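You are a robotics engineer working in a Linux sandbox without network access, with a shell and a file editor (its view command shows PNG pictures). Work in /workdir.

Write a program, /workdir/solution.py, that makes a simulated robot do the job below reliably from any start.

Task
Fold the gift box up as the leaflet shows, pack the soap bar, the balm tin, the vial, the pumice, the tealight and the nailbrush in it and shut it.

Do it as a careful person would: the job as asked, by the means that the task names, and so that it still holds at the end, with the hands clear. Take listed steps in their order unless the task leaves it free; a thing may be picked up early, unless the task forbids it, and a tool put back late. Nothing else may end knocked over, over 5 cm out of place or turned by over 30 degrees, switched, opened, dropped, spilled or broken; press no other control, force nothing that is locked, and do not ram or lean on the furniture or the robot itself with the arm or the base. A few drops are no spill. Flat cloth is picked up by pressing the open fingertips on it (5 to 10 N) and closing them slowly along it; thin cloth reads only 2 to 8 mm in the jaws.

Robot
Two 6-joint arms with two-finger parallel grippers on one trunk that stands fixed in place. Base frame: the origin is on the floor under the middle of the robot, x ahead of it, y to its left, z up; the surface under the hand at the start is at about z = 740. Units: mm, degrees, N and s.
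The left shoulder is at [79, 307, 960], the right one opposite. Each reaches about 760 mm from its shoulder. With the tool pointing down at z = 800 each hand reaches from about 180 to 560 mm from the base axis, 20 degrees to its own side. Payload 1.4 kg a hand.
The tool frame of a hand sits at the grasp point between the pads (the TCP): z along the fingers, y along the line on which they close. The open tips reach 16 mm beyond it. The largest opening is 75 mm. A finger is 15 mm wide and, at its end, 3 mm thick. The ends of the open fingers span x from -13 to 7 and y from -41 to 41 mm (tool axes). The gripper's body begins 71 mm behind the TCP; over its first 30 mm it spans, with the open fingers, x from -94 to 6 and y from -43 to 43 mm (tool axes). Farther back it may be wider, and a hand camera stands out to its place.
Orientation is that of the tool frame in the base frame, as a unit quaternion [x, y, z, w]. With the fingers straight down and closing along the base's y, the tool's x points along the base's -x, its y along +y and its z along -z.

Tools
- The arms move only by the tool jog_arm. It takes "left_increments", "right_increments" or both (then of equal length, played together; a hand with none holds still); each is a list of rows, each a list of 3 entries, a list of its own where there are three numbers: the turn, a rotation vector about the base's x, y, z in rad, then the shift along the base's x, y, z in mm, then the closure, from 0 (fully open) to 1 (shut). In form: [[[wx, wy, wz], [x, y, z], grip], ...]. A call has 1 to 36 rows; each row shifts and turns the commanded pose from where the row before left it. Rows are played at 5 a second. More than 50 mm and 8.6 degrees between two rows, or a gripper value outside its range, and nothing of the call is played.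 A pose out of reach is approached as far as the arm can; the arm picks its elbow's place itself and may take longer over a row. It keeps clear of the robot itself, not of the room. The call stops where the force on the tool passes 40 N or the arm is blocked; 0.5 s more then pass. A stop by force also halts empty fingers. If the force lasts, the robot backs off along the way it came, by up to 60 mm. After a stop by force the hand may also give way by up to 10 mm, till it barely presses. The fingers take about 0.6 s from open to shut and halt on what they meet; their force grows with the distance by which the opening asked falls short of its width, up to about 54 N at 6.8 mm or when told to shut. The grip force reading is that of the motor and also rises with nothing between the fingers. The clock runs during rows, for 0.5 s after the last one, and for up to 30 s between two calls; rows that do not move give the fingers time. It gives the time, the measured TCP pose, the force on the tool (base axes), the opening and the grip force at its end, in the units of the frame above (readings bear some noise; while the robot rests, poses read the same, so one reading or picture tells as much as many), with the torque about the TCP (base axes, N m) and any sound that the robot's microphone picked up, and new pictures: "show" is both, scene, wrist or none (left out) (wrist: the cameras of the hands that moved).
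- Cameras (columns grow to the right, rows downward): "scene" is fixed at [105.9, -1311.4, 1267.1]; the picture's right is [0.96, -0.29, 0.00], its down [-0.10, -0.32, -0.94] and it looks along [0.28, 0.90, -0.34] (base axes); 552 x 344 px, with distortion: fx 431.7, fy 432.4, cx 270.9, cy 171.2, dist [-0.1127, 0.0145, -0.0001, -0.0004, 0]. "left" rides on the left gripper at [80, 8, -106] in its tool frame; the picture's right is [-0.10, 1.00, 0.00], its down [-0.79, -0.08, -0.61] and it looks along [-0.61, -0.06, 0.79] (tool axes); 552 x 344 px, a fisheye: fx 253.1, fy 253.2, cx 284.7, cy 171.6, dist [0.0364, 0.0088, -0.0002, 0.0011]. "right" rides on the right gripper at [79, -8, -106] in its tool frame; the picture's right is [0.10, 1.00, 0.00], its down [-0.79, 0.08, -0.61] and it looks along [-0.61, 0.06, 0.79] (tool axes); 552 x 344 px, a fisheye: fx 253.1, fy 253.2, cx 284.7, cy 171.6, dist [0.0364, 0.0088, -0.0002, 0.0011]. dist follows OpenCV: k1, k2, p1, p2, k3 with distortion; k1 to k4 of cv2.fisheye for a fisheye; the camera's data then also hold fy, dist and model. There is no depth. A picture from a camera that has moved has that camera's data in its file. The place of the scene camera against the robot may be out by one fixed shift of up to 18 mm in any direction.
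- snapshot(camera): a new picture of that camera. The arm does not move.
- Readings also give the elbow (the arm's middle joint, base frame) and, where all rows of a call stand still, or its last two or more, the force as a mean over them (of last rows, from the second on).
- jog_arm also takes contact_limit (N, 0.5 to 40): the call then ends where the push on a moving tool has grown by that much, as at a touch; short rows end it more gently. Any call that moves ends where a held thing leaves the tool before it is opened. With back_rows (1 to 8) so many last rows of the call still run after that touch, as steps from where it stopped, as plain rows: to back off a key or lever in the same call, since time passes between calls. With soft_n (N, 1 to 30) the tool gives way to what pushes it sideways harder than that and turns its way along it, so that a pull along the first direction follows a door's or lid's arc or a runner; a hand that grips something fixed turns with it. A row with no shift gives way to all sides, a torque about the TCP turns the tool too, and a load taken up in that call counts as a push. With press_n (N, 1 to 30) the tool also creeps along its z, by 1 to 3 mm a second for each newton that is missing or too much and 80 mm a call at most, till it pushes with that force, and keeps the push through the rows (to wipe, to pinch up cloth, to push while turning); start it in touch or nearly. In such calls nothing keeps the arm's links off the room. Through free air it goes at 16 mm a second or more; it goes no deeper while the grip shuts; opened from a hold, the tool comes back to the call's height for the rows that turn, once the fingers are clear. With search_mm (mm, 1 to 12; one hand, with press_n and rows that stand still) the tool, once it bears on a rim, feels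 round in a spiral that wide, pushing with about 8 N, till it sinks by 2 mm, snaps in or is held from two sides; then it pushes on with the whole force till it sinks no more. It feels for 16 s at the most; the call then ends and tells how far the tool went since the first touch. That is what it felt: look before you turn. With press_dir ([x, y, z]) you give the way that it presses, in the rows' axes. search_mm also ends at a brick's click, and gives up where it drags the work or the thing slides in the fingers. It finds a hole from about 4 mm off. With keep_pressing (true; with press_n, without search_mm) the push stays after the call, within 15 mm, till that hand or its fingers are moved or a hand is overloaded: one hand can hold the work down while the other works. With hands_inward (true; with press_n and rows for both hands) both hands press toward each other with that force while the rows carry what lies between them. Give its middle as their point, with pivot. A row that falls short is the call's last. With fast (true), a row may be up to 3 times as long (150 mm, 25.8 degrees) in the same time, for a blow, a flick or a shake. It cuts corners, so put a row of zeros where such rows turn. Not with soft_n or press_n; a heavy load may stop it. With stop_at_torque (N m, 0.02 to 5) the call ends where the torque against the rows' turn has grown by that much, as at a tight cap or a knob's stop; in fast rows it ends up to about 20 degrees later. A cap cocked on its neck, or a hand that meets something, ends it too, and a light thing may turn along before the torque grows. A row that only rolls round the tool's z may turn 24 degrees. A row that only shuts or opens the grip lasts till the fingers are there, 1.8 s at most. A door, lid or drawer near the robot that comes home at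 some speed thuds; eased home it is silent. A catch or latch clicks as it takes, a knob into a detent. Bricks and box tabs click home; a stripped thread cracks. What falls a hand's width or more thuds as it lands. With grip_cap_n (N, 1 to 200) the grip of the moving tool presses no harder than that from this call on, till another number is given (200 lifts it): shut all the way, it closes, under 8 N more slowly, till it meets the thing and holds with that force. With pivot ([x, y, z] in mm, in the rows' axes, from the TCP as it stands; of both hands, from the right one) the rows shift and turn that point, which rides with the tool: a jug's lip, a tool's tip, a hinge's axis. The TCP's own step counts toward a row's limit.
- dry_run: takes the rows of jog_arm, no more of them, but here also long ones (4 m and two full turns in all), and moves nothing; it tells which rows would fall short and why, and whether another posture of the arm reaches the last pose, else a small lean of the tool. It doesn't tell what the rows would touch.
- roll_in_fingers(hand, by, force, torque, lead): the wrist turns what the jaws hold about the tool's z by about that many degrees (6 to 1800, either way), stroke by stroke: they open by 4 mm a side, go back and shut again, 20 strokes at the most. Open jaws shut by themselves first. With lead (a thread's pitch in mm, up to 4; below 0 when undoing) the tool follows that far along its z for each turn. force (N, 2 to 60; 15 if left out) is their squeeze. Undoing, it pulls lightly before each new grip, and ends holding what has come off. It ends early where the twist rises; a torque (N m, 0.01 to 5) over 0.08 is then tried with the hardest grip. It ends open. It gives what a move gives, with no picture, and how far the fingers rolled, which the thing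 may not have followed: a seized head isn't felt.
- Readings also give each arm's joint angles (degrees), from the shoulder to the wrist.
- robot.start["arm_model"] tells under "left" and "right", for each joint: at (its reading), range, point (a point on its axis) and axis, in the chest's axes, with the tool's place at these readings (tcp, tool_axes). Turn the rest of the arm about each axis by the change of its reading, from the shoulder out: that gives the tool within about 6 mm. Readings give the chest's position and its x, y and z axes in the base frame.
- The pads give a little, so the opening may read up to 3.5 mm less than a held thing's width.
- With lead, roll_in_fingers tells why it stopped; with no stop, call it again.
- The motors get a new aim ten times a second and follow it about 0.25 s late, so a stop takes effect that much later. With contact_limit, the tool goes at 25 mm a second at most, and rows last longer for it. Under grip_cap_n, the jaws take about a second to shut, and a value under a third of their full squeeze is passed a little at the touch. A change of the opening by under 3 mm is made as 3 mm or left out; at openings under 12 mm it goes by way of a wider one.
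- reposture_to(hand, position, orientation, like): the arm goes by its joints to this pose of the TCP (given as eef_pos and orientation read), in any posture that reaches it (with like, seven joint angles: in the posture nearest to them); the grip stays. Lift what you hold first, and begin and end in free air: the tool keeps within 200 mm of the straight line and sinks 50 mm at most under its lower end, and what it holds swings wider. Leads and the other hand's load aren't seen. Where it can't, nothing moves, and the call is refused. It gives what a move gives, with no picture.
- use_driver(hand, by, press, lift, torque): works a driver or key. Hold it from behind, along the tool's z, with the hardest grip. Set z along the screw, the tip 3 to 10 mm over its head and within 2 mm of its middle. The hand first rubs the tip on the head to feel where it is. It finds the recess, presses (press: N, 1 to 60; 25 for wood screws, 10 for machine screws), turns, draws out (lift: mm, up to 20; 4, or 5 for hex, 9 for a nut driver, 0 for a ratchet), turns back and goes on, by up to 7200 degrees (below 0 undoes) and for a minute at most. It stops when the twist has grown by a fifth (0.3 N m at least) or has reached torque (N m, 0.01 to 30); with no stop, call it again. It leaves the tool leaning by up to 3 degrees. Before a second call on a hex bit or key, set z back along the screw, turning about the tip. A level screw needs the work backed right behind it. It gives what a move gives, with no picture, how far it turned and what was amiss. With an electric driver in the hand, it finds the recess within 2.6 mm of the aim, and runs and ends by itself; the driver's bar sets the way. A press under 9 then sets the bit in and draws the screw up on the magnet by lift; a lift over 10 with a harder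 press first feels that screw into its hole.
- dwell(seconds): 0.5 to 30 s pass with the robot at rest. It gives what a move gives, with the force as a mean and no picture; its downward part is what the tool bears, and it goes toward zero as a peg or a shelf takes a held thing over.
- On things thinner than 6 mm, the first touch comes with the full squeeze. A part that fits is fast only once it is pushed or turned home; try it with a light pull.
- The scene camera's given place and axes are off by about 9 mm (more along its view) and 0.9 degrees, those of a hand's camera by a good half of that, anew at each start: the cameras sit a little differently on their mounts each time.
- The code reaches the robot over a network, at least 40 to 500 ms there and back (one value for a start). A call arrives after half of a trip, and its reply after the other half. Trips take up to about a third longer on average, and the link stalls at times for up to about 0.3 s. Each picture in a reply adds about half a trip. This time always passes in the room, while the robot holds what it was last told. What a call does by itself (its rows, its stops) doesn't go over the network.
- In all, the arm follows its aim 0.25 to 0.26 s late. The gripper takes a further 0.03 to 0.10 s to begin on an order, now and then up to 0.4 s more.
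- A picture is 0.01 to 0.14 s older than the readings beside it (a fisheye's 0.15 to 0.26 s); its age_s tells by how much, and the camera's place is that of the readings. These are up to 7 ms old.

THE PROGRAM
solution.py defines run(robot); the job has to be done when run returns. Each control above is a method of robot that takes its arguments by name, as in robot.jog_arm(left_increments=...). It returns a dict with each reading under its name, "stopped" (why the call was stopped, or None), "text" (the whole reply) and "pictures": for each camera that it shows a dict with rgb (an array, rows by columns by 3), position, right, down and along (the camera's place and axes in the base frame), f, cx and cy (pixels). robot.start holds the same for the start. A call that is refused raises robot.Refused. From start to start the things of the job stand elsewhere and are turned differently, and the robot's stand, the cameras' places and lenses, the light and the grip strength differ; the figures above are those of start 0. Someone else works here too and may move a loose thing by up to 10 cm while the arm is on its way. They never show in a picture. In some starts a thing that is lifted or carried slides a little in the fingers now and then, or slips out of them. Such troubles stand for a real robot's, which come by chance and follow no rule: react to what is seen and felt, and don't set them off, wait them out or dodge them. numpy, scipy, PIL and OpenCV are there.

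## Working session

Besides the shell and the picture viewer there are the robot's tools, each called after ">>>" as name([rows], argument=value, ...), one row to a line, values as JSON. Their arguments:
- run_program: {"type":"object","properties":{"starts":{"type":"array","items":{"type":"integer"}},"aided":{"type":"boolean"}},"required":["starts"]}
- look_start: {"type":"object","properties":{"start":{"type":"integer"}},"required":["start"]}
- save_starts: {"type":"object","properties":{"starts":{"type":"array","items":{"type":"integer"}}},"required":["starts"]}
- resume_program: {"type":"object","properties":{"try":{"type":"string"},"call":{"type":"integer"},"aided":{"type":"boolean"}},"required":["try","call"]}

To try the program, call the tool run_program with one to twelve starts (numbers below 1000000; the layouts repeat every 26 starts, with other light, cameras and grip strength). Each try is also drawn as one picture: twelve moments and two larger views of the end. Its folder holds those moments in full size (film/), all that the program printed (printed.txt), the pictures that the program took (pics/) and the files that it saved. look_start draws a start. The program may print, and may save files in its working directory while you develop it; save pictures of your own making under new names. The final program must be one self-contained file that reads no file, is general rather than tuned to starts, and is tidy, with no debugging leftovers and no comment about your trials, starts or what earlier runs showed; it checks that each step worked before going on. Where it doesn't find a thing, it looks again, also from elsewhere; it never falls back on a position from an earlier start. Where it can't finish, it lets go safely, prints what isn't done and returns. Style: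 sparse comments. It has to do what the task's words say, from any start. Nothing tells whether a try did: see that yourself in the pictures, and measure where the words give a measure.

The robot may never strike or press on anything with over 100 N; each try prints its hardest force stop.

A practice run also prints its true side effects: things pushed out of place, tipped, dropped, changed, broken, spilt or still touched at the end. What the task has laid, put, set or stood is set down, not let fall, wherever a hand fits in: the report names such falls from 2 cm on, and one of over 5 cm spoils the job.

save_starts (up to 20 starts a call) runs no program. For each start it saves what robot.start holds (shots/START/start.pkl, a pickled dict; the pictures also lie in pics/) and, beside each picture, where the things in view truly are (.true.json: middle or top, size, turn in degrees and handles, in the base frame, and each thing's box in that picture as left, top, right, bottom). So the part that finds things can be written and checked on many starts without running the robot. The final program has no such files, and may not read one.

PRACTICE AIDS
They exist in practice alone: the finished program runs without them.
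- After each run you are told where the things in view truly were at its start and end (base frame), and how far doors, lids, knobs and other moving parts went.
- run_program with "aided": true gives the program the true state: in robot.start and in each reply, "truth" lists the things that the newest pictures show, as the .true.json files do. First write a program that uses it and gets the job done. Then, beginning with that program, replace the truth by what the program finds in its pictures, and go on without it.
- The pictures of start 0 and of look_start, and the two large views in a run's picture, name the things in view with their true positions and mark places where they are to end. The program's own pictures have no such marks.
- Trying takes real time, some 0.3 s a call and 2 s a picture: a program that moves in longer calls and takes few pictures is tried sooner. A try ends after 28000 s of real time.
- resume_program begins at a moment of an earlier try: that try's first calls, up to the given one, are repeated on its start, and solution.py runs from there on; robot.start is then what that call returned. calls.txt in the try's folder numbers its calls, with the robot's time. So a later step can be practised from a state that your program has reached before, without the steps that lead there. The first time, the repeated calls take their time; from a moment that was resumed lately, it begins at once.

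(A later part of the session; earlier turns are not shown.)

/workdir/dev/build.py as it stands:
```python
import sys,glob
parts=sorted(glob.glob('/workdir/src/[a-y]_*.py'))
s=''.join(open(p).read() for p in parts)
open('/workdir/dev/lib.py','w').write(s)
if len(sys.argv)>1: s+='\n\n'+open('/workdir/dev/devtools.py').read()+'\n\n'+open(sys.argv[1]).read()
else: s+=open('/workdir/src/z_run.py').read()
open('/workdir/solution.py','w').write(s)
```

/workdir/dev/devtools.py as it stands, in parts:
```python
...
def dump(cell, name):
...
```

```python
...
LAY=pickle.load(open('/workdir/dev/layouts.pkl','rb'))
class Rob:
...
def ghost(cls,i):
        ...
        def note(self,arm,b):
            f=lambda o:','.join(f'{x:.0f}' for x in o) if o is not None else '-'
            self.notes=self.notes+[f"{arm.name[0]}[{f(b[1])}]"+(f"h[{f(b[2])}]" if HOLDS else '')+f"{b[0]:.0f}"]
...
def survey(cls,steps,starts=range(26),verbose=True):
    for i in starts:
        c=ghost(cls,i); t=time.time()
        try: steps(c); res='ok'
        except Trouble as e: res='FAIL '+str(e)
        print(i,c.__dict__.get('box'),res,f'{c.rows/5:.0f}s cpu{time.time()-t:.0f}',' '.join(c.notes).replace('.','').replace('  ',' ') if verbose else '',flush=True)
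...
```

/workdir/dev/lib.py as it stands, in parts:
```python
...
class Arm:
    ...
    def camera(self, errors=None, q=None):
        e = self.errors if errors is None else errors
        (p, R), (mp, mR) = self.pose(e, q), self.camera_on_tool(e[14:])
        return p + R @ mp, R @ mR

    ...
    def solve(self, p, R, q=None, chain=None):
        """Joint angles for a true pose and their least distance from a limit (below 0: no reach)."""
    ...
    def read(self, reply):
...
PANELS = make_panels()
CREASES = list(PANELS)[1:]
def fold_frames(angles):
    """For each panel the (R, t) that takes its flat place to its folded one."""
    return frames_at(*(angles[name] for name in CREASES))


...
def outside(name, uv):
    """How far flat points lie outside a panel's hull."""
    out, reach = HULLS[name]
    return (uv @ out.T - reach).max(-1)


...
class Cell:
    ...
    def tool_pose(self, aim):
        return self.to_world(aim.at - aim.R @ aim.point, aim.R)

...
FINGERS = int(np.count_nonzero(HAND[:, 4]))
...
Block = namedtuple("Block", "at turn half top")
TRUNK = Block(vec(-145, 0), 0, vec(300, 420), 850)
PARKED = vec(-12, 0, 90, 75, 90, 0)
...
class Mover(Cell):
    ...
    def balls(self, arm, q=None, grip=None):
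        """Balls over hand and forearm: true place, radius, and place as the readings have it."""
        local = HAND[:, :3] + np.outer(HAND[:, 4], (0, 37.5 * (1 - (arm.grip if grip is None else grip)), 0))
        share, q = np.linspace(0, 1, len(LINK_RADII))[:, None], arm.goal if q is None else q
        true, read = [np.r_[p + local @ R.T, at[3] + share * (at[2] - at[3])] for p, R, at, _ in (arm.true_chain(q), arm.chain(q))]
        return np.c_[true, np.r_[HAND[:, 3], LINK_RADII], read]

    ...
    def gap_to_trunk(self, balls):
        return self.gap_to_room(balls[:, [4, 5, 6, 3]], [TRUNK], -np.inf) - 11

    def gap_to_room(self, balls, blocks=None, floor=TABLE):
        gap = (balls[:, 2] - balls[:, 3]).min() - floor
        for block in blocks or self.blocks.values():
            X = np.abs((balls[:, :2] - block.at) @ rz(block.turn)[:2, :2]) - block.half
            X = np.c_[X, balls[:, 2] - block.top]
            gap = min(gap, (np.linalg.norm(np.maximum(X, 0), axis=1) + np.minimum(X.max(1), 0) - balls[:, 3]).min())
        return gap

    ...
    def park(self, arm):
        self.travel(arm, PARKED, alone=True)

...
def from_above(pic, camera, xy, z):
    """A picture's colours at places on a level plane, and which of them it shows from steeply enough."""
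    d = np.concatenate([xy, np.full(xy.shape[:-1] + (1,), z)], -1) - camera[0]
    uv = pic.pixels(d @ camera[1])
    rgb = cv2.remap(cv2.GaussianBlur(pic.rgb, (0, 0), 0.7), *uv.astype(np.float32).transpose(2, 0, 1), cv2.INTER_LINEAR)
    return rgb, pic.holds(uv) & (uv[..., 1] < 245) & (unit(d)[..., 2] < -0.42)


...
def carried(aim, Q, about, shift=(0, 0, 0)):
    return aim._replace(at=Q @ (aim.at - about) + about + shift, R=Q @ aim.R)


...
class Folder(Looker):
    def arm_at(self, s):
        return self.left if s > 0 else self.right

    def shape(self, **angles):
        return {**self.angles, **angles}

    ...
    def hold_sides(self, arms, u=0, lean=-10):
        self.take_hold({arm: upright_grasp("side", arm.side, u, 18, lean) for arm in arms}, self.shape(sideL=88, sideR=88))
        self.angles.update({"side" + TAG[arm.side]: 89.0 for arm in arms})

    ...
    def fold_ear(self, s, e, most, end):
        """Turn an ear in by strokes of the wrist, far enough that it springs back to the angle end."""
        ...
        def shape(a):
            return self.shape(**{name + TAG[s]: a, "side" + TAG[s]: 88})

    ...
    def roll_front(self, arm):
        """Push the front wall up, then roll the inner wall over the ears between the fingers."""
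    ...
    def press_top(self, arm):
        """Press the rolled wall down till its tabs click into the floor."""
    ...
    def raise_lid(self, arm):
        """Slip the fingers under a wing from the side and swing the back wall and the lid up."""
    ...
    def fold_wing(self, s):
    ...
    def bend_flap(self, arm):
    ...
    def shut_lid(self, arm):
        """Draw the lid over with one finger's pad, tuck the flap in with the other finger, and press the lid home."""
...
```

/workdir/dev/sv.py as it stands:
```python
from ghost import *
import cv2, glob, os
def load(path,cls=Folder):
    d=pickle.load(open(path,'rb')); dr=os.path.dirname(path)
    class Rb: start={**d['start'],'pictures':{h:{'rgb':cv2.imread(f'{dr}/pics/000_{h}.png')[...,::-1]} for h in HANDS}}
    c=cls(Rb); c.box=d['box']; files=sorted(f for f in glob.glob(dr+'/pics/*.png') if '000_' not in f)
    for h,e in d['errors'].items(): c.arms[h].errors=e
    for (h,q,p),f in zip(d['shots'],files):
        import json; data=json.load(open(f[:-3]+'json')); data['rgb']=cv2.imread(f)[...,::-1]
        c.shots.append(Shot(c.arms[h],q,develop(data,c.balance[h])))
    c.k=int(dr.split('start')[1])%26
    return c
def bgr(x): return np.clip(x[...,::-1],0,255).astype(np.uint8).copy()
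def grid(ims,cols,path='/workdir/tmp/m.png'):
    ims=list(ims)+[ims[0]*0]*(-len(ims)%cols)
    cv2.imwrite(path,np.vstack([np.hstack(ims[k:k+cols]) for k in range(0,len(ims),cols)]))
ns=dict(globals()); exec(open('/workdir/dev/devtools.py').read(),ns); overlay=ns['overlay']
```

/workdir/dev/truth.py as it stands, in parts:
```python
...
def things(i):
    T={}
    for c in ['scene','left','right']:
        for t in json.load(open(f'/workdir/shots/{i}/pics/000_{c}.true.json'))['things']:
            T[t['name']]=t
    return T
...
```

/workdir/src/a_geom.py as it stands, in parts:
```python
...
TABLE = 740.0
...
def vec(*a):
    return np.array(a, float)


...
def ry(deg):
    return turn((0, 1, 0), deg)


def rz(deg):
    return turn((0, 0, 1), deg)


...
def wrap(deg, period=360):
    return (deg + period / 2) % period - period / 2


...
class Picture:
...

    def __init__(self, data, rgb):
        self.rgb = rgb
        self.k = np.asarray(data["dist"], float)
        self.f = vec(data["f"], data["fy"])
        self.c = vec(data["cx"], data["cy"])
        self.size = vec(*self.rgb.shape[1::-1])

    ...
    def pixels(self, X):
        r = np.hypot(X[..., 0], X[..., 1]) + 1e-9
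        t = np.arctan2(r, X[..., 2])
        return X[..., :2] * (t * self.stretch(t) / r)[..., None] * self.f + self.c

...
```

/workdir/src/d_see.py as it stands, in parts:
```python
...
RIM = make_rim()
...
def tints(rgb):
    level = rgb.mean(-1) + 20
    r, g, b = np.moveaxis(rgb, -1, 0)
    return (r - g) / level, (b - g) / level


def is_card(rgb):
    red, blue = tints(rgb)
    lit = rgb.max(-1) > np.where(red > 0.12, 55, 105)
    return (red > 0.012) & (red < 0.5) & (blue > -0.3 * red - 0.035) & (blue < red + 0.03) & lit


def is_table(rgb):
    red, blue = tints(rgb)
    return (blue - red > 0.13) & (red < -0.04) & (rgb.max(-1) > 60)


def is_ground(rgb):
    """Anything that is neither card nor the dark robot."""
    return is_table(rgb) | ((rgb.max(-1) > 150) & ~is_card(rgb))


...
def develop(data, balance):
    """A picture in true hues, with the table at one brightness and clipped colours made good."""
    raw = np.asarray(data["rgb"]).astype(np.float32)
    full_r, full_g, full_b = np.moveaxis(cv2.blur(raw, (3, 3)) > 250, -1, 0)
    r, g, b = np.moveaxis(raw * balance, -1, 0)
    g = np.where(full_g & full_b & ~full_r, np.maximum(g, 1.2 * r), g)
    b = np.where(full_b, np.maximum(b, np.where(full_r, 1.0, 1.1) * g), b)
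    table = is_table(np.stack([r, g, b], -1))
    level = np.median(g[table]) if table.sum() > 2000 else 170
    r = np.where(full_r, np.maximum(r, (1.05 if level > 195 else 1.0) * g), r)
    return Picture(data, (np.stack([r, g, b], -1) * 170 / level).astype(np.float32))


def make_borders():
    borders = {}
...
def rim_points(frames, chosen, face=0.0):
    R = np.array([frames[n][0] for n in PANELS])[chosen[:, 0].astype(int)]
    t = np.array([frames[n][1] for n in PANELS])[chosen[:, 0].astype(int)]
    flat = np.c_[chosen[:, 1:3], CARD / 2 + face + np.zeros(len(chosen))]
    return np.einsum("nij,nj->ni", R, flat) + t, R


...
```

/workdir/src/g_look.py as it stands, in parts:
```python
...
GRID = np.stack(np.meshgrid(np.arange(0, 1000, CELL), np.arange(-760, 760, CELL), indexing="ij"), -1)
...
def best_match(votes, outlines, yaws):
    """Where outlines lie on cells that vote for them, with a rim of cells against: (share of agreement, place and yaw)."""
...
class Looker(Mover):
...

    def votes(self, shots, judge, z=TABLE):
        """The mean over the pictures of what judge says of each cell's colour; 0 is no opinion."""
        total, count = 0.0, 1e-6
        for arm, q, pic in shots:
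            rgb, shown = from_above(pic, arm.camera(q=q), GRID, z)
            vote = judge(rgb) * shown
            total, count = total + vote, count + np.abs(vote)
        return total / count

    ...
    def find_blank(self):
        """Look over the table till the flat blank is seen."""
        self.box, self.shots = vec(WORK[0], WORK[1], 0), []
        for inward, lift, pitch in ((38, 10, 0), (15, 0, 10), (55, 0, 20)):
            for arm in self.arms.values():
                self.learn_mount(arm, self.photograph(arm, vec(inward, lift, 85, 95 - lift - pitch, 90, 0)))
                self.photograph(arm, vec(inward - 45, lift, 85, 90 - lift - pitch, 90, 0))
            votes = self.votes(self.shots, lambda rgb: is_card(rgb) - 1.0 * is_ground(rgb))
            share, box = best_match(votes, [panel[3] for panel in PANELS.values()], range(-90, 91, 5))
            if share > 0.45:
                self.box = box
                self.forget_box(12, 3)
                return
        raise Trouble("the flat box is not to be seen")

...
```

View /workdir/tmp/m.png

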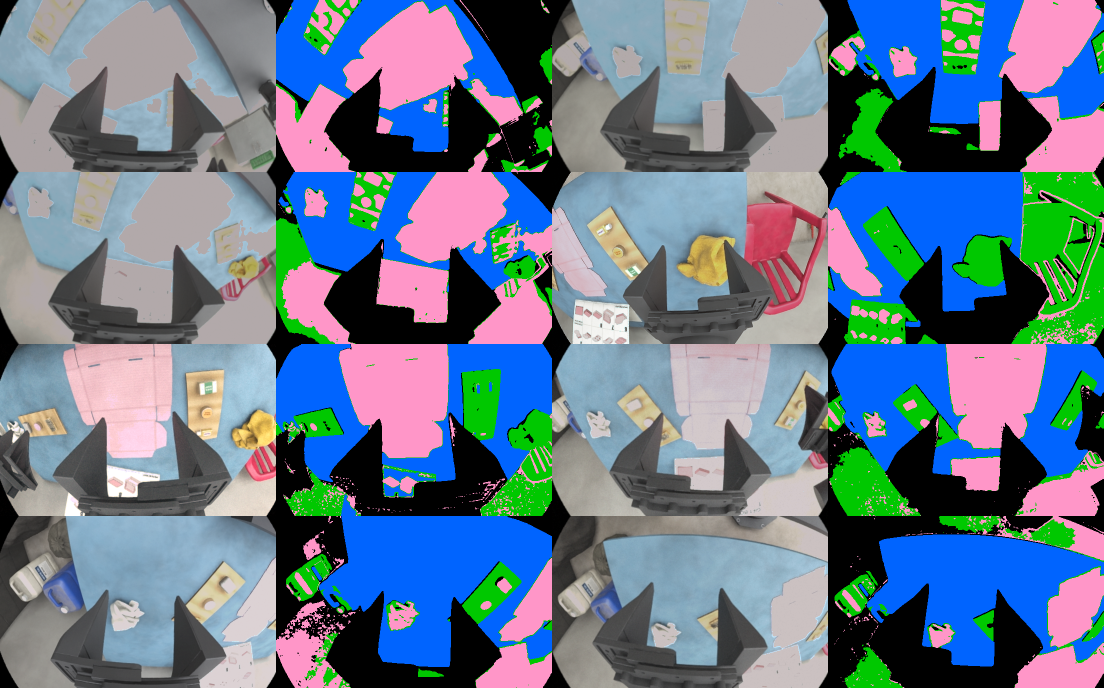

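```bash
cd /workdir/dev && cat > t20.py <<'E'
from sv import *
np.set_printoptions(precision=2)
g=np.stack(np.meshgrid(np.arange(-45,45,.25),np.arange(-45,45,.25),indexing='ij'),-1)
S={}
for p in sorted(glob.glob('/workdir/runs/04[23]_*/survey.pkl')):
    c=load(p)
    if len(c.shots)<18: continue
    L=LAY[c.k]
    for s,(n,it) in zip(c.shots[-6:],L['items'].items()):
        xy=it[:2]+(c.box-L['box'])[:2]+g@rz(it[2]+90)[:2,:2].T
        d=np.concatenate([xy,np.full(xy.shape[:-1]+(1,),766)],-1)-s.arm.camera(q=s.q)[0]
        uv=s.pic.pixels(d@s.arm.camera(q=s.q)[1])
        S.setdefault(n,[]).append(cv2.remap(s.pic.rgb,*uv.astype(np.float32).transpose(2,0,1),cv2.INTER_CUBIC))
out=[]
for n,ims in S.items():
    f=lambda im: np.stack([*tints(im),np.log(im.mean(-1)/170)*.3],-1).astype(np.float32)
    ref=f(ims[3])[50:-50,50:-50]; al=[]
    for im in ims:
        r=cv2.matchTemplate(f(im),ref,cv2.TM_CCOEFF_NORMED); i,j=np.unravel_index(r.argmax(),r.shape); al.append(im[i:i+260,j:j+260])
    m=np.mean(al,0); S[n]=np.array(al); im=bgr(m)
    for k in range(-30,31,10): cv2.line(im,(130+4*k,0),(130+4*k,8),(0,0,0)); cv2.line(im,(0,130+4*k),(8,130+4*k),(0,0,0))
    out.append(cv2.resize(im,None,fx=1.4,fy=1.4))
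grid(out,3); pickle.dump(S,open('/workdir/tmp/items.pkl','wb'))
E
python t20.py
```

```text
(no output)
```

View /workdir/tmp/m.png

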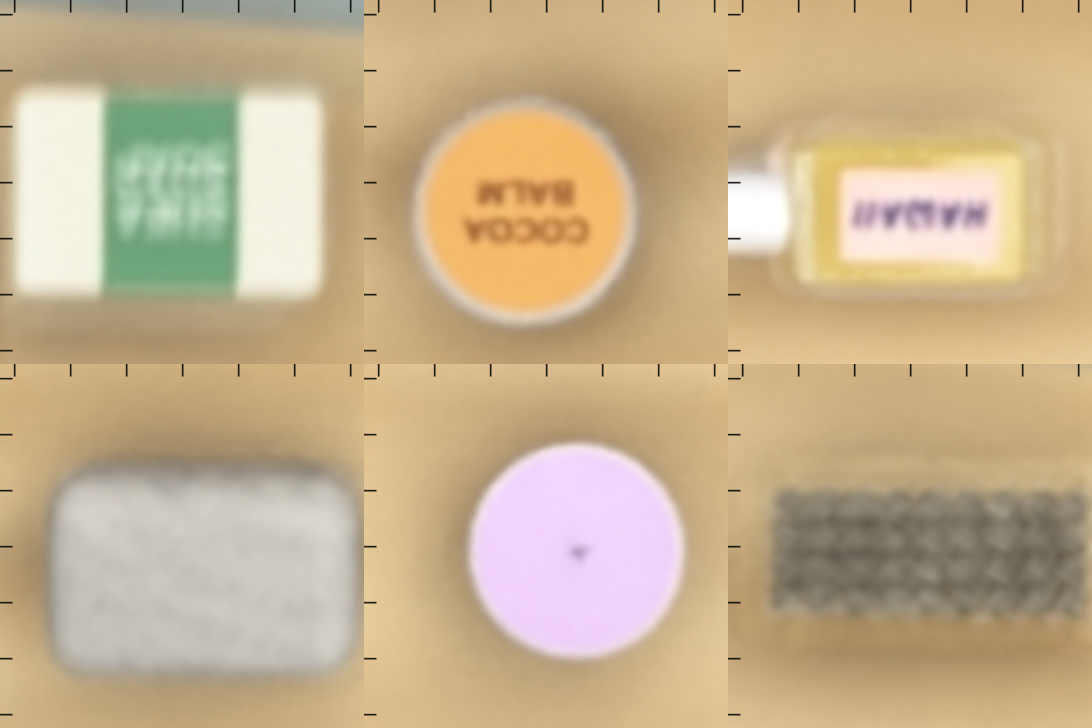

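```bash
cd /workdir/dev && cat > t21.py <<'E'
from sv import *
np.set_printoptions(precision=2)
S=pickle.load(open('/workdir/tmp/items.pkl','rb'))
P={'cream':('soap bar',25,110,90,280),'green':('soap bar',115,100,225,135),'greenall':('soap bar',115,100,225,285),'orange':('balm tin',110,130,210,165),'orangeall':('balm tin',100,150,230,280),'yellow':('vial',90,152,270,165),'yellow2':('vial',80,160,105,275),'label':('vial',120,175,265,255),'cap':('vial',0,180,45,245),
 'grey':('pumice',80,130,330,290),'lilac':('tealight',150,120,280,250),'dark':('nailbrush',60,135,340,240),'wood':('tealight',0,10,360,40),'wood2':('balm tin',0,10,360,40),'shadow':('nailbrush',120,290,330,310)}
for k,(n,x0,y0,x1,y1) in P.items():
    v=S[n][:,int(y0/1.4):int(y1/1.4),int(x0/1.4):int(x1/1.4)].mean((1,2)); a,b=tints(v); l=np.log(v.mean(-1)/170)
    print(k,*[np.percentile(x,(0,50,100)) for x in (a,b,l)])
E
python t21.py
```

```text
cream [-0.01  0.    0.02] [-0.1  -0.06 -0.01] [0.27 0.32 0.42]
green [-0.36 -0.35 -0.26] [-0.29 -0.28 -0.23] [-0.32 -0.27 -0.14]
greenall [-0.29 -0.25 -0.23] [-0.22 -0.21 -0.19] [-0.13 -0.1  -0.06]
orange [0.17 0.29 0.39] [-0.44 -0.4  -0.37] [0.   0.07 0.08]
orangeall [0.24 0.32 0.4 ] [-0.42 -0.39 -0.36] [-0.06 -0.01  0.01]
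yellow [0.07 0.15 0.17] [-0.44 -0.38 -0.33] [0.03 0.08 0.13]
yellow2 [0.08 0.13 0.17] [-0.41 -0.37 -0.31] [-0.04  0.12  0.15]
label [0.03 0.1  0.15] [-0.01 -0.01  0.02] [0.19 0.26 0.27]
cap [-0.    0.01  0.01] [-0.01 -0.    0.01] [0.3  0.4  0.44]
grey [0.01 0.01 0.03] [-0.04 -0.04 -0.03] [0.1  0.15 0.19]
lilac [0.11 0.12 0.14] [0.11 0.17 0.2 ] [0.25 0.33 0.36]
dark [0.04 0.05 0.06] [-0.13 -0.12 -0.12] [-0.47 -0.39 -0.33]
wood [0.13 0.15 0.17] [-0.25 -0.24 -0.23] [-0.07  0.06  0.15]
wood2 [0.08 0.15 0.18] [-0.25 -0.24 -0.21] [-0.04 -0.01  0.13]
shadow [0.16 0.17 0.2 ] [-0.27 -0.25 -0.24] [-0.31 -0.15 -0.08]
```

```bash
cd /workdir && python - <<'E'
p='src/a_geom.py'; s=open(p).read()
s=s.replace('''    def __init__(self, data, rgb):
        self.rgb = rgb
''','''    def __init__(self, data, rgb, white):
        self.rgb, self.white = rgb, white
''')
open(p,'w').write(s)
p='src/d_see.py'; s=open(p).read()
s=s.replace('''.astype(np.float32))


def make_borders''','''.astype(np.float32), 255 * balance * 170 / level)


def make_borders''')
open(p,'w').write(s)
E
cat > src/g_survey.py <<'E'


# ---------------------------------------------------------------- the things to pack

COLOURS = dict(cream=(240, 240, 225), green=(122, 167, 128), orange=(235, 175, 100), yellow=(226, 198, 120), label=(240, 216, 213),
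               white=(255, 255, 255), grey=(202, 200, 191), lilac=(242, 212, 254), bristle=(125, 118, 102), wood=(208, 179, 132))
# Sizes, the height of its pattern, and the pattern from above: colour, place along it, length and width (0 for a disc).
Thing = namedtuple("Thing", "long wide high mark parts")
THINGS = {
    "soap bar": Thing(55, 36, 19, 19, (("cream", 0, 55, 36), ("green", 0, 24, 36))),
    "balm tin": Thing(41, 41, 18, 18, (("orange", 0, 37, 0),)),
    "vial": Thing(61, 30, 18, 17, (("yellow", 5, 41, 24), ("label", 6, 29, 16), ("white", -24, 12, 14))),
    "pumice": Thing(56, 36, 19, 12, (("grey", 0, 56, 37),)),
    "tealight": Thing(38, 38, 16, 15, (("lilac", 0, 38, 0),)),
    "nailbrush": Thing(62, 28, 19, 15, (("bristle", 0, 56, 22),)),
}
BOARD, BOARD_TOP = vec(130, 60), TABLE + 8
# Where a thing lies (x, y and the height that it rests on), its heading, and how well its pattern matched.
Spot = namedtuple("Spot", "at turn score")


def likeness(rgb, colour, white=255):
    """How much each colour is like a named one, from 0 to 1, in a picture that clips at white."""
    seen, known = np.minimum(rgb, white), np.minimum(COLOURS[colour], white)
    (red, blue), (red0, blue0) = tints(seen), tints(known)
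    light = np.log((seen.mean(-1) + 1) / known.mean())
    return np.exp(-((red - red0) ** 2 + (blue - blue0) ** 2) / (2 * 0.065 ** 2) - light ** 2 / (2 * 0.25 ** 2)).astype(np.float32)


def square(middle, reach, cell):
    steps = np.arange(-round(reach / cell), round(reach / cell) + 1) * cell
    return np.stack(np.meshgrid(steps, steps, indexing="ij"), -1) + middle


@lru_cache(maxsize=None)
def pattern(name, yaw, cell):
    """For each colour of a thing a kernel that asks for it in its part and for none of it round that."""
    along, across = np.moveaxis(square(0, 42, cell) @ rz(yaw)[:2, :2], -1, 0)
    kernels, covered = {}, 0
    for colour, at, long, wide in THINGS[name].parts[::-1]:
        out = np.maximum(np.abs(along - at) - long / 2, np.abs(across) - wide / 2) if wide else np.hypot(along - at, across) - long / 2
        inside, near = np.clip(0.5 - out / cell, 0, 1), np.clip(0.5 - (out - 6) / cell, 0, 1)
        part = inside * (1 - covered)
        kernels[colour], covered = (part / part.sum() - (near - part) / (near - part).sum()).astype(np.float32), np.maximum(covered, inside)
    return kernels


def match_thing(name, pic, camera, middle, reach, cell, yaws):
    thing, cells, best = THINGS[name], square(middle[:2], reach + 42, cell), Spot(middle, 0, 0)
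    rgb, shown = from_above(pic, camera, cells, middle[2] + thing.mark)
    like = {part[0]: likeness(rgb, part[0], pic.white) * shown for part in thing.parts}
    for yaw in yaws if thing.long > thing.wide else (0,):
        score = np.mean([cv2.matchTemplate(like[c], kernel, cv2.TM_CCORR) for c, kernel in pattern(name, int(yaw), cell).items()], 0)
        if score.max() > best.score:
            place = square(middle[:2], reach, cell)[np.unravel_index(score.argmax(), score.shape)]
            best = Spot(vec(*place, middle[2]), yaw, score.max())
    return best


def spot_thing(name, pic, camera, middle, reach):
    """The best match for a thing within reach of a place, lying at that place's height."""
    rough = match_thing(name, pic, camera, middle, reach, 2, range(0, 360, 12))
    return match_thing(name, pic, camera, rough.at, 4, 1, rough.turn + np.arange(-12, 13, 2))


def corners(half):
    return half * vec((1, 1), (-1, 1), (-1, -1), (1, -1))


def beyond(block, xy):
    """How far places lie outside a block."""
    X = np.abs((xy - block.at) @ rz(block.turn)[:2, :2]) - block.half
    return np.linalg.norm(np.maximum(X, 0), axis=-1) + np.minimum(X.max(-1), 0)
E
python dev/build.py dev/e10.py; cd dev; cat > t22.py <<'E'
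from sv import *
np.set_printoptions(precision=2)
R={}
for p in sorted(glob.glob('/workdir/runs/04[23]_*/survey.pkl')):
    c=load(p)
    if len(c.shots)<18: continue
    L=LAY[c.k]
    for s,(n,it) in zip(c.shots[-6:],L['items'].items()):
        true=it[:2]+(c.box-L['box'])[:2]; cam=s.arm.camera(q=s.q); t=time.time()
        sp=spot_thing(n,s.pic,cam,vec(*true,748)+(10,-20,0),120); t=time.time()-t
        wrong=max((spot_thing(m,s.pic,cam,vec(*true,748),20).score,m) for m in THINGS if m!=n)
        d=(sp.at[:2]-true)@rz(sp.turn)[:2,:2]
        R.setdefault(n,[]).append([*d,wrap(sp.turn-it[2]-90-(c.box-L['box'])[2],180),sp.score,wrong[0],t])
for n,r in R.items(): r=np.array(r); print(n,'mean',r.mean(0),'\n   min',r.min(0),'max',r.max(0))
E
python t22.py
```

```text
soap bar mean [ 0.81 -2.68  0.02  0.53  0.26  0.08] 
   min [ -1.76  -6.7  -89.69   0.47   0.18   0.05] max [ 2.16 -0.14 90.    0.6   0.38  0.11]
balm tin mean [ 4.25  0.38 -0.98  0.55  0.03  0.02] 
   min [  2.    -3.   -25.69   0.41   0.02   0.01] max [ 9.    3.   32.44  0.68  0.07  0.02]
vial mean [ 0.3  -0.56 65.52  0.5   0.13  0.1 ] 
   min [ -4.37  -9.54 -89.     0.44   0.07   0.06] max [ 3.6   5.77 89.86  0.56  0.19  0.12]
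pumice mean [-1.75 -0.62 44.77  0.84  0.22  0.05] 
   min [ -5.76  -3.03 -89.61   0.8    0.15   0.03] max [ 1.84  2.62 90.    0.88  0.54  0.06]
tealight mean [ 1.38 -2.75 -7.23  0.81  0.05  0.02] 
   min [ -2.    -4.   -59.14   0.7    0.04   0.01] max [ 5.   -1.   45.84  0.86  0.08  0.02]
nailbrush mean [-3.48 -0.13 44.52  0.72  0.04  0.04] 
   min [ -6.47  -3.47 -89.61   0.65   0.02   0.03] max [-0.25  4.53 89.84  0.76  0.05  0.06]
```

```bash
cd /workdir && python - <<'E'
p='src/g_survey.py'; s=open(p).read()
a=s.index('@lru_cache(maxsize=None)'); b=s.index('def spot_thing')
s=s[:a]+'''@lru_cache(maxsize=None)
def pattern(name, yaw, cell):
    """For each part of a thing a kernel that asks for its colour there and for none of it round about."""
    along, across = np.moveaxis(square(0, 42, cell) @ rz(yaw)[:2, :2], -1, 0)
    painted, zones = {}, []
    for colour, at, long, wide in THINGS[name].parts:
        out = np.maximum(np.abs(along - at) - long / 2, np.abs(across) - wide / 2) if wide else np.hypot(along - at, across) - long / 2
        inside = np.clip(0.5 - out / cell, 0, 1)
        painted = {c: mask * (1 - inside) for c, mask in painted.items()}
        painted[colour] = painted.get(colour, 0) + inside
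        zones.append((colour, inside, np.clip(0.5 - (out - 6) / cell, 0, 1)))
    masks = [(colour, inside * painted[colour], near * (1 - painted[colour])) for colour, inside, near in zones]
    return [(colour, (part / part.sum() - rim / rim.sum()).astype(np.float32)) for colour, part, rim in masks]


def match_thing(name, pic, camera, middle, reach, cell, yaws):
    thing, best = THINGS[name], Spot(middle, 0, 0)
    rgb, shown = from_above(pic, camera, square(middle[:2], reach + 42, cell), middle[2] + thing.mark)
    like = {part[0]: likeness(rgb, part[0], pic.white) * shown for part in thing.parts}
    for yaw in yaws if thing.long > thing.wide else (0,):
        parts = [cv2.matchTemplate(like[colour], kernel, cv2.TM_CCORR) for colour, kernel in pattern(name, int(yaw), cell)]
        score = np.maximum(parts, 0).prod(0) ** (1 / len(parts))
        if score.max() > best.score:
            place = square(middle[:2], reach, cell)[np.unravel_index(score.argmax(), score.shape)]
            best = Spot(vec(*place, middle[2]), yaw, score.max())
    return best


'''+s[b:]
s=s.replace('(("grey", 0, 56, 37),))','(("grey", 0, 56, 37), ("grey", 0, 20, 37)))')
s+='''

class Surveyor(Looker):
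    """Knows where the boards, the things on them and whatever else is on the table lie."""

    def __init__(self, robot):
        super().__init__(robot)
        self.boards, self.spots = [], {}

    def find_boards(self):
        wood = self.votes(lambda rgb, pic: (likeness(rgb, "wood", pic.white) > 0.2) - 1.0 * is_table(rgb), BOARD_TOP)
        self.boards = []
        for _ in range(2):
            share, at = best_match(wood, [corners(BOARD)], range(0, 180, 2))
            self.shares.append(share)
            if share > 0.35:
                self.boards.append(Block(at[:2], at[2], BOARD, BOARD_TOP))
                wood[beyond(self.boards[-1], GRID) < 0] = -1

    def find_clutter(self):
        """Blocks round all that stands on the table besides the blank, the boards and the things."""
        votes = self.votes(lambda rgb, pic: is_table(rgb) - 0.02 * (is_ground(rgb) | is_card(rgb)))
        parts = ndimage.label(ndimage.binary_opening(votes > 0, iterations=2))[0]
        table = np.argwhere(parts == np.bincount(parts[parts > 0]).argmax())
        top = cv2.fillConvexPoly(np.zeros(votes.shape, np.uint8), cv2.convexHull(table[:, ::-1].astype(np.int32)), 1)
        flat = (GRID - self.box[:2]) @ rz(self.box[2])[:2, :2]
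        known = [outside(name, flat) for name in PANELS] + [beyond(block, GRID) for block in self.boards]
        known += [np.linalg.norm(GRID - spot.at[:2], axis=-1) - 35 for spot in self.spots.values()]
        parts, count = ndimage.label(ndimage.binary_opening((votes < 0) & (top > 0) & (np.min(known, 0) > 10), iterations=3))
        blocks = []
        for k in range(1, count + 1):
            at, size, angle = cv2.minAreaRect(GRID[parts == k].astype(np.float32))
            half = vec(*size) / 2 + 4
            blocks += [Block(vec(*at), angle, half, TABLE + 45), Block(vec(*at), angle, np.maximum(half - 25, 0), TABLE + min(120, 2 * min(half)))]
        return blocks
'''
open(p,'w').write(s)
p='src/g_look.py'; s=open(p).read()
s=s.replace('def votes(self, shots, judge, z=TABLE)','def votes(self, judge, z=TABLE)').replace('in shots:','in self.shots:').replace('judge(rgb) * shown','judge(rgb, pic) * shown')
s=s.replace('self.votes(self.shots, lambda rgb: is_card','self.votes(lambda rgb, pic: is_card')
open(p,'w').write(s)
E
python dev/build.py dev/e10.py; cd dev; sed -i 's/-it\[2\]-90-/-it[2]-/' t22.py; python t22.py; cat > t23.py <<'E'
from sv import *
np.set_printoptions(precision=2)
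ims=[]
for p in sorted(glob.glob('/workdir/runs/04[23]_*/survey.pkl')):
    c=load(p,Surveyor)
    if len(c.shots)<18: continue
    L=LAY[c.k]; c.shots=c.shots[:-6]; c.shares=[]; t=time.time()
    c.find_boards(); bl=c.find_clutter(); t=time.time()-t
    print(c.k,np.array(c.shares),[min((np.r_[b.at-T[:2]-(c.box-L['box'])[:2],wrap(b.turn-T[2],180)] for T in L['boards']),key=np.linalg.norm).round() for b in c.boards],len(bl),round(t,1))
    tot=0;n=1e-6
    for arm,q,pic in c.shots:
        rgb,sh=from_above(pic,arm.camera(q=q),GRID,TABLE); sh=sh&(rgb.max(-1)>100); tot=tot+rgb*sh[...,None]; n=n+sh[...,None]
    im=bgr(tot/n)
    for b in c.boards+bl:
        P=corners(b.half)@rz(b.turn)[:2,:2].T+b.at; cv2.polylines(im,[((P-GRID[0,0])/4)[:,::-1].round().astype(np.int32)],True,(0,0,255))
    ims.append(im[::-1,::-1])
grid(ims,3)
E
python t23.py
```

```text
soap bar mean [ 0.69 -2.66 -0.23  0.51  0.27  0.06] 
   min [-1.76 -6.7  -1.45  0.46  0.18  0.05] max [ 2.16 -0.07  0.86  0.59  0.36  0.11]
balm tin mean [ 4.25  0.38 -0.98  0.56  0.04  0.01] 
   min [  2.    -3.   -81.22   0.42   0.02   0.01] max [ 9.    3.   79.84  0.69  0.06  0.02]
vial mean [ 0.4  -0.3  -1.23  0.47  0.14  0.09] 
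   min [-4.37 -9.54 -6.56  0.42  0.1   0.07] max [3.6  6.66 1.86 0.56 0.2  0.13]
pumice mean [-1.86 -0.68 -0.23  0.86  0.18  0.06] 
   min [-5.76 -3.03 -1.14  0.82  0.08  0.05] max [1.84 2.62 0.55 0.9  0.54 0.09]
tealight mean [ 1.38 -2.75 -7.23  0.82  0.03  0.01] 
   min [ -2.    -4.   -81.61   0.7    0.02   0.01] max [ 5.   -1.   75.44  0.88  0.04  0.02]
nailbrush mean [-3.48 -0.13 -0.48  0.73  0.04  0.04] 
   min [-6.47 -3.47 -2.    0.66  0.03  0.03] max [-0.25  4.53  0.55  0.77  0.06  0.05]
0 [0.91 0.86] [array([2., 0., 1.]), array([ 0., -1.,  1.])] 6 2.7
5 [0.92 0.87] [array([0., 0., 0.]), array([-2.,  1., -1.])] 6 2.6
9 [0.92 0.87] [array([ 2., -3., -1.]), array([-5., -1., -2.])] 6 3.4
7 [0.9  0.89] [array([ 4., -2., -2.]), array([-7., -2., -3.])] 10 3.4
17 [0.91 0.89] [array([3., 2., 1.]), array([-3., -2.,  2.])] 10 3.3
3 [0.89 0.88] [array([ 0., -0., -1.]), array([1., 2., 0.])] 10 2.3
11 [0.92 0.87] [array([ 0.,  1., -1.]), array([ 0.,  2., -0.])] 6 3.7
24 [0.91 0.87] [array([2., 1., 0.]), array([1., 4., 0.])] 6 3.3
```

View /workdir/tmp/m.png

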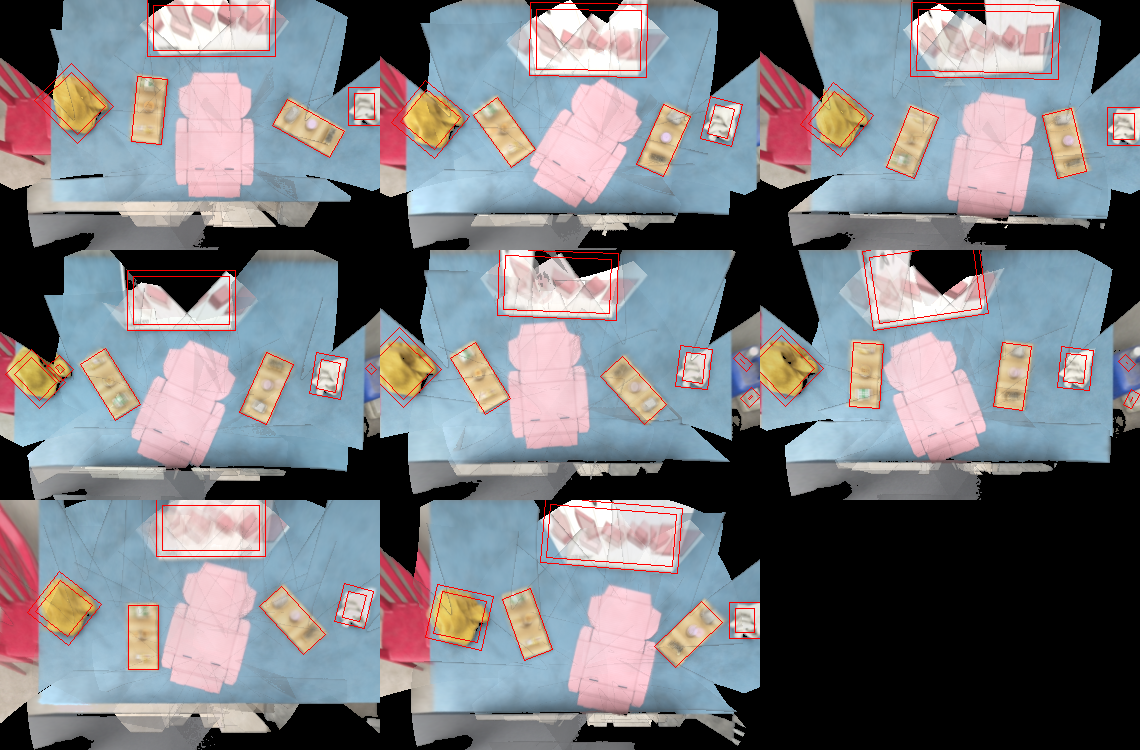

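```bash
cd /workdir/dev && cat > t24.py <<'E'
from sv import *
import json
names={}
for i in sorted(int(d) for d in os.listdir('/workdir/shots')):
    for c in ('scene','left','right'):
        for t in json.load(open(f'/workdir/shots/{i}/pics/000_{c}.true.json'))['things']:
            if not t['name'].startswith('gift box '): names.setdefault(t['name'],{}).setdefault(i%26,t)
for n,d in names.items(): print(n,len(d),{k:v for k,v in list(d.values())[0].items() if k not in('name','box')} if n not in THINGS else '')
pickle.dump(names,open('/workdir/dev/names.pkl','wb'))
E
python t24.py | cut -c1-330
```

```text
gift box 26 {'centre': [391.0, -101.0, 741.0], 'size': [213.0, 153.0, 3.0], 'yaw': -90.0, 'tilt': 0, 'foot_top_z': [740.0, 743.0]}
soap bar 26 
balm tin 26 
vial 26 
pumice 26 
tealight 26 
nailbrush 26 
yellow t-shirt 21 {'centre': [542.0, 431.0, 773.0], 'corners': [[548.0, 318.0, 749.0], [649.0, 398.0, 742.0], [566.0, 531.0, 748.0], [454.0, 445.0, 787.0]], 'top_z': 854.0, 'own_corners': [[557.0, 475.0, 741.0], [561.0, 420.0, 741.0], [561.0, 332.0, 741.0], [491.0, 476.0, 741.0]], 'lies_open': 0.19, 'neck': [540.0, 401.0, 797.0]
muslin 21 {'centre': [504.0, -653.0, 754.0], 'corners': [[574.0, -698.0, 751.0], [579.0, -621.0, 741.0], [449.0, -607.0, 741.0], [434.0, -672.0, 753.0]], 'top_z': 789.0, 'own_corners': [[494.0, -583.0, 741.0], [440.0, -628.0, 741.0], [534.0, -691.0, 767.0], [579.0, -621.0, 741.0]], 'lies_open': 0.22}
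brush board 23 {'centre': [418.0, -379.0, 744.0], 'size': [120.0, 260.0, 8.0], 'yaw': 67.0, 'tilt': 0, 'foot_top_z': [740.0, 748.0]}
soap board 24 {'centre': [440.0, 167.0, 744.0], 'size': [120.0, 260.0, 8.0], 'yaw': -100.0, 'tilt': 0, 'foot_top_z': [740.0, 748.0]}
catch can 1 {'centre': [464.0, -460.0, 544.0], 'size': [56.0, 56.0, 52.0], 'yaw': -90.0, 'tilt': 0, 'foot_top_z': [518.0, 570.0]}
```

```bash
cd /workdir/dev && cat > g6.py <<'E'
from ghost import *
import itertools,re
S1=dict(sideL=90,sideR=90); S2={**S1,'fearL':85,'fearR':85,'bearL':92,'bearR':92}; S3={**S2,'front':28}; S4={**S2,'front':90,'top':90,'inner':90,'fearL':90,'fearR':90}
S5={**S4,'back':20}; S6={**S4,'back':42,'lid':12}; S7={**S6,'wingL':84,'wingR':84}; S8={**S7,'flap':77}
def tilt(c,e,a,u,lean):
    c.hold_sides([c.left,c.right],u,lean); c.tilt(e,a)
    aims={arm:[carried(arm.hold,ry(e*k),vec(e*76.6,0,1.5))._replace(grip=1.0) for k in (0,a/2,a)] for arm in (c.left,c.right)}
    for arm in aims:
        q=None; r=[]
        for aim in aims[arm]:
            q,f=arm.solve(*c.tool_pose(aim),q); b=c.balls(arm,q,1.0); r.append(min(2.5*f,c.gap_to_room(b[FINGERS:]),2+c.gap_to_trunk(b)))
        c.note(arm,(min(r),None,None))
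def ears(c,e):
    for s in (-1,1): c.fold_ear(s,e,*((154,94) if e>0 else (148,85))); c.park(c.arm_at(s))
ST={'bear':(S1,lambda c:ears(c,1)),'fear':({**S1,'bearL':92,'bearR':92},lambda c:ears(c,-1)),'tiltF':(S2,lambda c:tilt(c,-1,55,0,10)),
 'rollL':(S3,lambda c:c.roll_front(c.left)),'rollR':(S3,lambda c:c.roll_front(c.right)),'topL':(S4,lambda c:c.press_top(c.left)),'topR':(S4,lambda c:c.press_top(c.right)),
 'tiltB':(S4,lambda c:tilt(c,1,40,0,-30)),'lidL':(S5,lambda c:c.raise_lid(c.left)),'lidR':(S5,lambda c:c.raise_lid(c.right)),
 'wingL':(S6,lambda c:c.fold_wing(1)),'wingR':(S6,lambda c:c.fold_wing(-1)),'flapL':(S7,lambda c:c.bend_flap(c.left)),'flapR':(S7,lambda c:c.bend_flap(c.right)),
 'shutL':(S8,lambda c:c.shut_lid(c.left)),'shutR':(S8,lambda c:c.shut_lid(c.right))}
def one(name,box):
    c=ghost(Folder,0); c.blocks={'trunk':TRUNK}; c.box=vec(*box); c.angles.update(ST[name][0]); rooms=[]
    c.note=lambda arm,b: rooms.append(b[0])
    for a in c.arms.values(): a.goal=a.q=PARKED.copy()
    c.way=lambda arm,goal,grip:[goal]
    try: ST[name][1](c)
    except Trouble as e: return ' -'
    return f'{min(rooms+[20]):2.0f}' if name[1:4]!='ear' else f'{len(rooms):2d}'
if __name__=='__main__':
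  for name in sys.argv[1:]:
    print(name,flush=True)
    for y in (0,-60,-120,-170):
        print(f'{y:5d}',' | '.join(' '.join(one(name,(x,y,yaw)) for x in (320,340,360,380,400)) for yaw in (-15,0,15)),flush=True)
E
(timeout 560 python g6.py tiltF tiltB rollL rollR topL topR bear fear > ../tmp/a.txt 2>&1 & timeout 560 python g6.py lidL lidR wingL wingR flapL flapR shutL shutR > ../tmp/b.txt 2>&1; wait); cat ../tmp/a.txt ../tmp/b.txt
```

```text
tiltF
    0 -21 -21 -21 -20 -7 | -21 -21 -20 -5 13 | -21 -21 -21 -20 -7
  -60 -21 -21 -21 -20  - | -21 -21 -20 -5 13 | -21 -21 -21 -20 -7
 -120 -21 -21  -  -  - | -21 -21 -20 -5  - | -21 -21 -21 -20 -7
 -170  -  -  -  -  - |  - -21  -  -  - | -21 -21 -21 -20 -7
tiltB
    0 -28 -8 12 19  - | -5 16 20 20 20 | -28 -8 12 18  -
  -60 -28 -8  6  -  - | -5 15 20 20 15 | -29 -9 12 20 20
 -120  -  -  -  -  - | -5 15 20  -  - | -29 -9 11 20 20
 -170  -  -  -  -  - | -5  -  -  -  - | -29 -9 11 20  -
rollL
    0  -  -  6 14 14 |  -  -  - 11 11 |  -  -  -  7  6
  -60  -  -  6 14 14 |  -  -  - 11 11 |  -  -  -  3 11
 -120  -  -  6 14 14 |  -  -  - 11 11 |  -  -  - 11 10
 -170  -  -  6 14 14 |  -  -  -  - 14 |  -  -  -  4 14
rollR
    0  -  -  -  7  6 |  -  -  - 11 11 |  -  -  6 14 14
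  -60  -  -  -  -  5 |  -  -  - 12 11 |  -  -  6 14 14
 -120  -  -  -  -  4 |  -  -  - 11 14 |  -  -  6 14 14
 -170  -  -  -  -  3 |  -  -  - 10 14 |  -  -  6 14 11
topL
    0 20 20 20 20 20 | 20 20 20 20 20 | 20 20 20 20 20
  -60 20 20 20 20 20 | 20 20 20 20 20 | 20 20 20 20 20
 -120 20 20 20 20 20 | 20 20 20 20 20 | 20 20 20 20 20
 -170 20 20 20 20 20 | 20 20 20 20 20 |  - 20 20 20 20
topR
    0 20 20 20 20 20 | 20 20 20 20 20 | 20 20 20 20 20
  -60 20 20 20 20 20 | 20 20 20 20 20 | 20 20 20 20 20
 -120 20 20 20 20 20 | 20 20 20 20 20 | 20 20 20 20 20
 -170 20 20 20 20 20 | 20 20 20 20 20 | 20 20 20 20 20
bear
    0  3  3  3  3  3 |  2  2  2  2  4 |  3  3  3  3  3
  -60  3  3  3  3  - |  2  2  3  3  3 |  -  3  3  3  3
 -120  3  3  -  -  - |  3  3  3  3  - |  3  -  3  3  -
 -170  -  -  -  -  - |  3  3  -  -  - |  3  3  -  3  -
fear
    0  -  4  3  3  3 |  4  4  -  2  2 |  -  4  3  3  3
  -60  4  3  3  2  3 |  4  4  3  2  2 |  -  4  3  3  3
 -120  3  3  2  2  3 |  4  4  3  3  3 |  -  4  3  3  3
 -170  3  3  3  2  2 |  4  4  3  3  3 |  -  4  3  3  3
lidL
    0  -  -  -  -  - |  7  7  7  7  7 |  7  7  7  9  9
  -60  -  -  -  -  - |  7  7  7  7  7 |  7  7  7  9  9
 -120  -  -  -  -  - |  7  7  7  7  7 |  -  -  -  9  9
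 -170  -  -  -  -  - |  -  -  -  -  7 |  -  -  -  9  9
lidR
    0  7  7  7  9  9 |  7  7  7  7  7 |  -  -  -  -  -
  -60  7  7  7  9  9 |  7  7  7  7  - |  -  -  -  -  -
 -120  7  7  7  9  9 |  7  7  7  -  - |  -  -  -  -  -
 -170  7  7  7  9  9 |  7  7  -  -  - |  -  -  -  -  -
wingL
    0  -  -  -  -  - |  8  8  8  8  - |  -  3  3  3  -
  -60  -  -  -  -  - |  3  3  5  5  5 |  -  -  -  -  -
 -120  -  -  -  -  - |  -  -  -  -  3 |  -  -  -  -  -
 -170  -  -  -  -  - |  -  -  -  -  - |  -  -  -  -  -
wingR
    0  -  3  3  3  - |  8  8  8  8  - |  -  -  -  -  -
  -60  6  6  6  6  6 |  8  8  8  8  - |  -  -  -  -  -
 -120  8  8  8  8  8 |  8  8  -  -  - |  -  5  3  -  -
 -170  8  8  8  8  8 |  5  -  -  -  - |  -  3  3  -  -
flapL
    0 12 11 12  -  - | 11 12 12  -  - | 11 11  3 11 11
  -60  4  -  -  -  - | 12  -  -  -  - |  3 11 11  -  -
 -120  -  -  -  -  - |  -  -  -  -  - |  7  -  -  -  -
 -170  -  -  -  -  - |  -  -  -  -  - |  -  -  -  -  -
flapR
    0 11 11  3 11 11 | 11 12 12  -  - | 12 11 12  -  -
```

```bash
cd /workdir/dev && cat > t25.py <<'E'
from sv import *
def rimpts(angles):
    fr=fold_frames(angles); return rim_points(fr,RIM)[0]
Z=dict.fromkeys(CREASES,0.0)
S={'flat':{**Z,'sideL':90,'sideR':90},'back20':{**Z,'sideL':90,'sideR':90,'front':90,'top':90,'inner':90,'fearL':90,'fearR':90,'bearL':90,'bearR':90,'back':20}}
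for i in range(26):
    L=LAY[i]; bl=[Block(b[:2],b[2],BOARD,748) for b in L['boards']]+[Block(it[:2],it[2],vec(THINGS[n].long,THINGS[n].wide)/2,767) for n,it in L['items'].items()]
    out=f"{i} {L['box'].round()}"
    for n,a in S.items():
        P=rimpts(a)
        for x in (340,365):
            ys=[]
            for y in range(-200,150,5):
                W=P+(x,y,740)
                if all(np.maximum(beyond(b,W[:,:2]),W[:,2]-b.top).min()>8 for b in bl): ys.append(y)
            out+=f' {n}{x}:'+(f'{ys[0]}..{ys[-1]}' if ys else '-')
    W=rimpts(Z)@rz(L['box'][2]).T; print(out,'far',round((W[:,0]).max()+L['box'][0]))
E
python t25.py
```

```text
0 [ 391. -101.   -1.] flat340:-190..-60 flat365:-200..-60 back20340:-200..-5 back20365:-200..-10 far 703
1 [362. -56.  -7.] flat340:-155..-70 flat365:-155..-70 back20340:-155..-25 back20365:-155..-30 far 680
2 [376. -50. -12.] flat340:-165..10 flat365:-170..10 back20340:-185..10 back20365:-185..10 far 697
3 [342.  39.  22.] flat340:-45..115 flat365:-50..110 back20340:-60..145 back20365:-60..145 far 661
4 [337.  56.  17.] flat340:5..135 flat365:5..140 back20340:-110..145 back20365:-55..145 far 658
5 [379. -36. -32.] flat340:-155..20 flat365:-155..20 back20340:-155..20 back20365:-155..20 far 686
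6 [379.   0. -10.] flat340:-40..90 flat365:-45..100 back20340:-50..105 back20365:-50..100 far 699
7 [330.  44. -22.] flat340:-85..80 flat365:-85..80 back20340:-85..80 back20365:-85..80 far 648
8 [ 401. -133.   16.] flat340:-145..-30 flat365:-150..-30 back20340:-165..-30 back20365:-165..-30 far 722
9 [ 317. -169.   -9.] flat340:-200..-110 flat365:-200..-110 back20340:-200..-65 back20365:-200..-65 far 636
10 [361. -64.  -2.] flat340:-185..-45 flat365:-190..-45 back20340:-200..-5 back20365:-200..-10 far 675
11 [430. -66. -15.] flat340:-130..-30 flat365:-130..-30 back20340:-200..5 back20365:-200..5 far 751
12 [364. -45.  11.] flat340:-125..20 flat365:-120..20 back20340:-190..20 back20365:-185..20 far 685
13 [460.  27.  29.] flat340:-70..115 flat365:-50..115 back20340:-170..145 back20365:-185..145 far 772
14 [428. -20.   5.] flat340:-15..20 flat365:-15..25 back20340:-75..65 back20365:-65..70 far 745
15 [404. -22.   3.] flat340:-135..-10 flat365:-135..-5 back20340:-135..25 back20365:-135..25 far 718
16 [340. -57.  -4.] flat340:-80..-5 flat365:-80..15 back20340:-145..35 back20365:-140..30 far 656
17 [390.  77.   4.] flat340:5..115 flat365:-15..115 back20340:-40..115 back20365:-20..115 far 706
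18 [ 337. -144.    2.] flat340:-130..-30 flat365:-125..-15 back20340:-200..15 back20365:-190..5 far 651
19 [340.  47.   3.] flat340:-45..120 flat365:-60..120 back20340:-85..120 back20365:-85..120 far 654
20 [ 378. -129.    1.] flat340:-175..-10 flat365:-175..-10 back20340:-175..-10 back20365:-175..-10 far 690
21 [390. -24.  14.] flat340:-75..80 flat365:-70..90 back20340:-135..90 back20365:-130..90 far 711
22 [389. -46.  16.] flat340:-125..20 flat365:-125..10 back20340:-125..130 back20365:-125..105 far 710
23 [365.  58. -14.] flat340:5..105 flat365:5..105 back20340:-25..105 back20365:-25..105 far 686
24 [ 333. -167.  -13.] flat340:-200..-45 flat365:-200..-45 back20340:-200..-45 back20365:-200..-45 far 654
25 [362. -16.  17.] flat340:-80..45 flat365:-85..30 back20340:-110..130 back20365:-110..115 far 683
```

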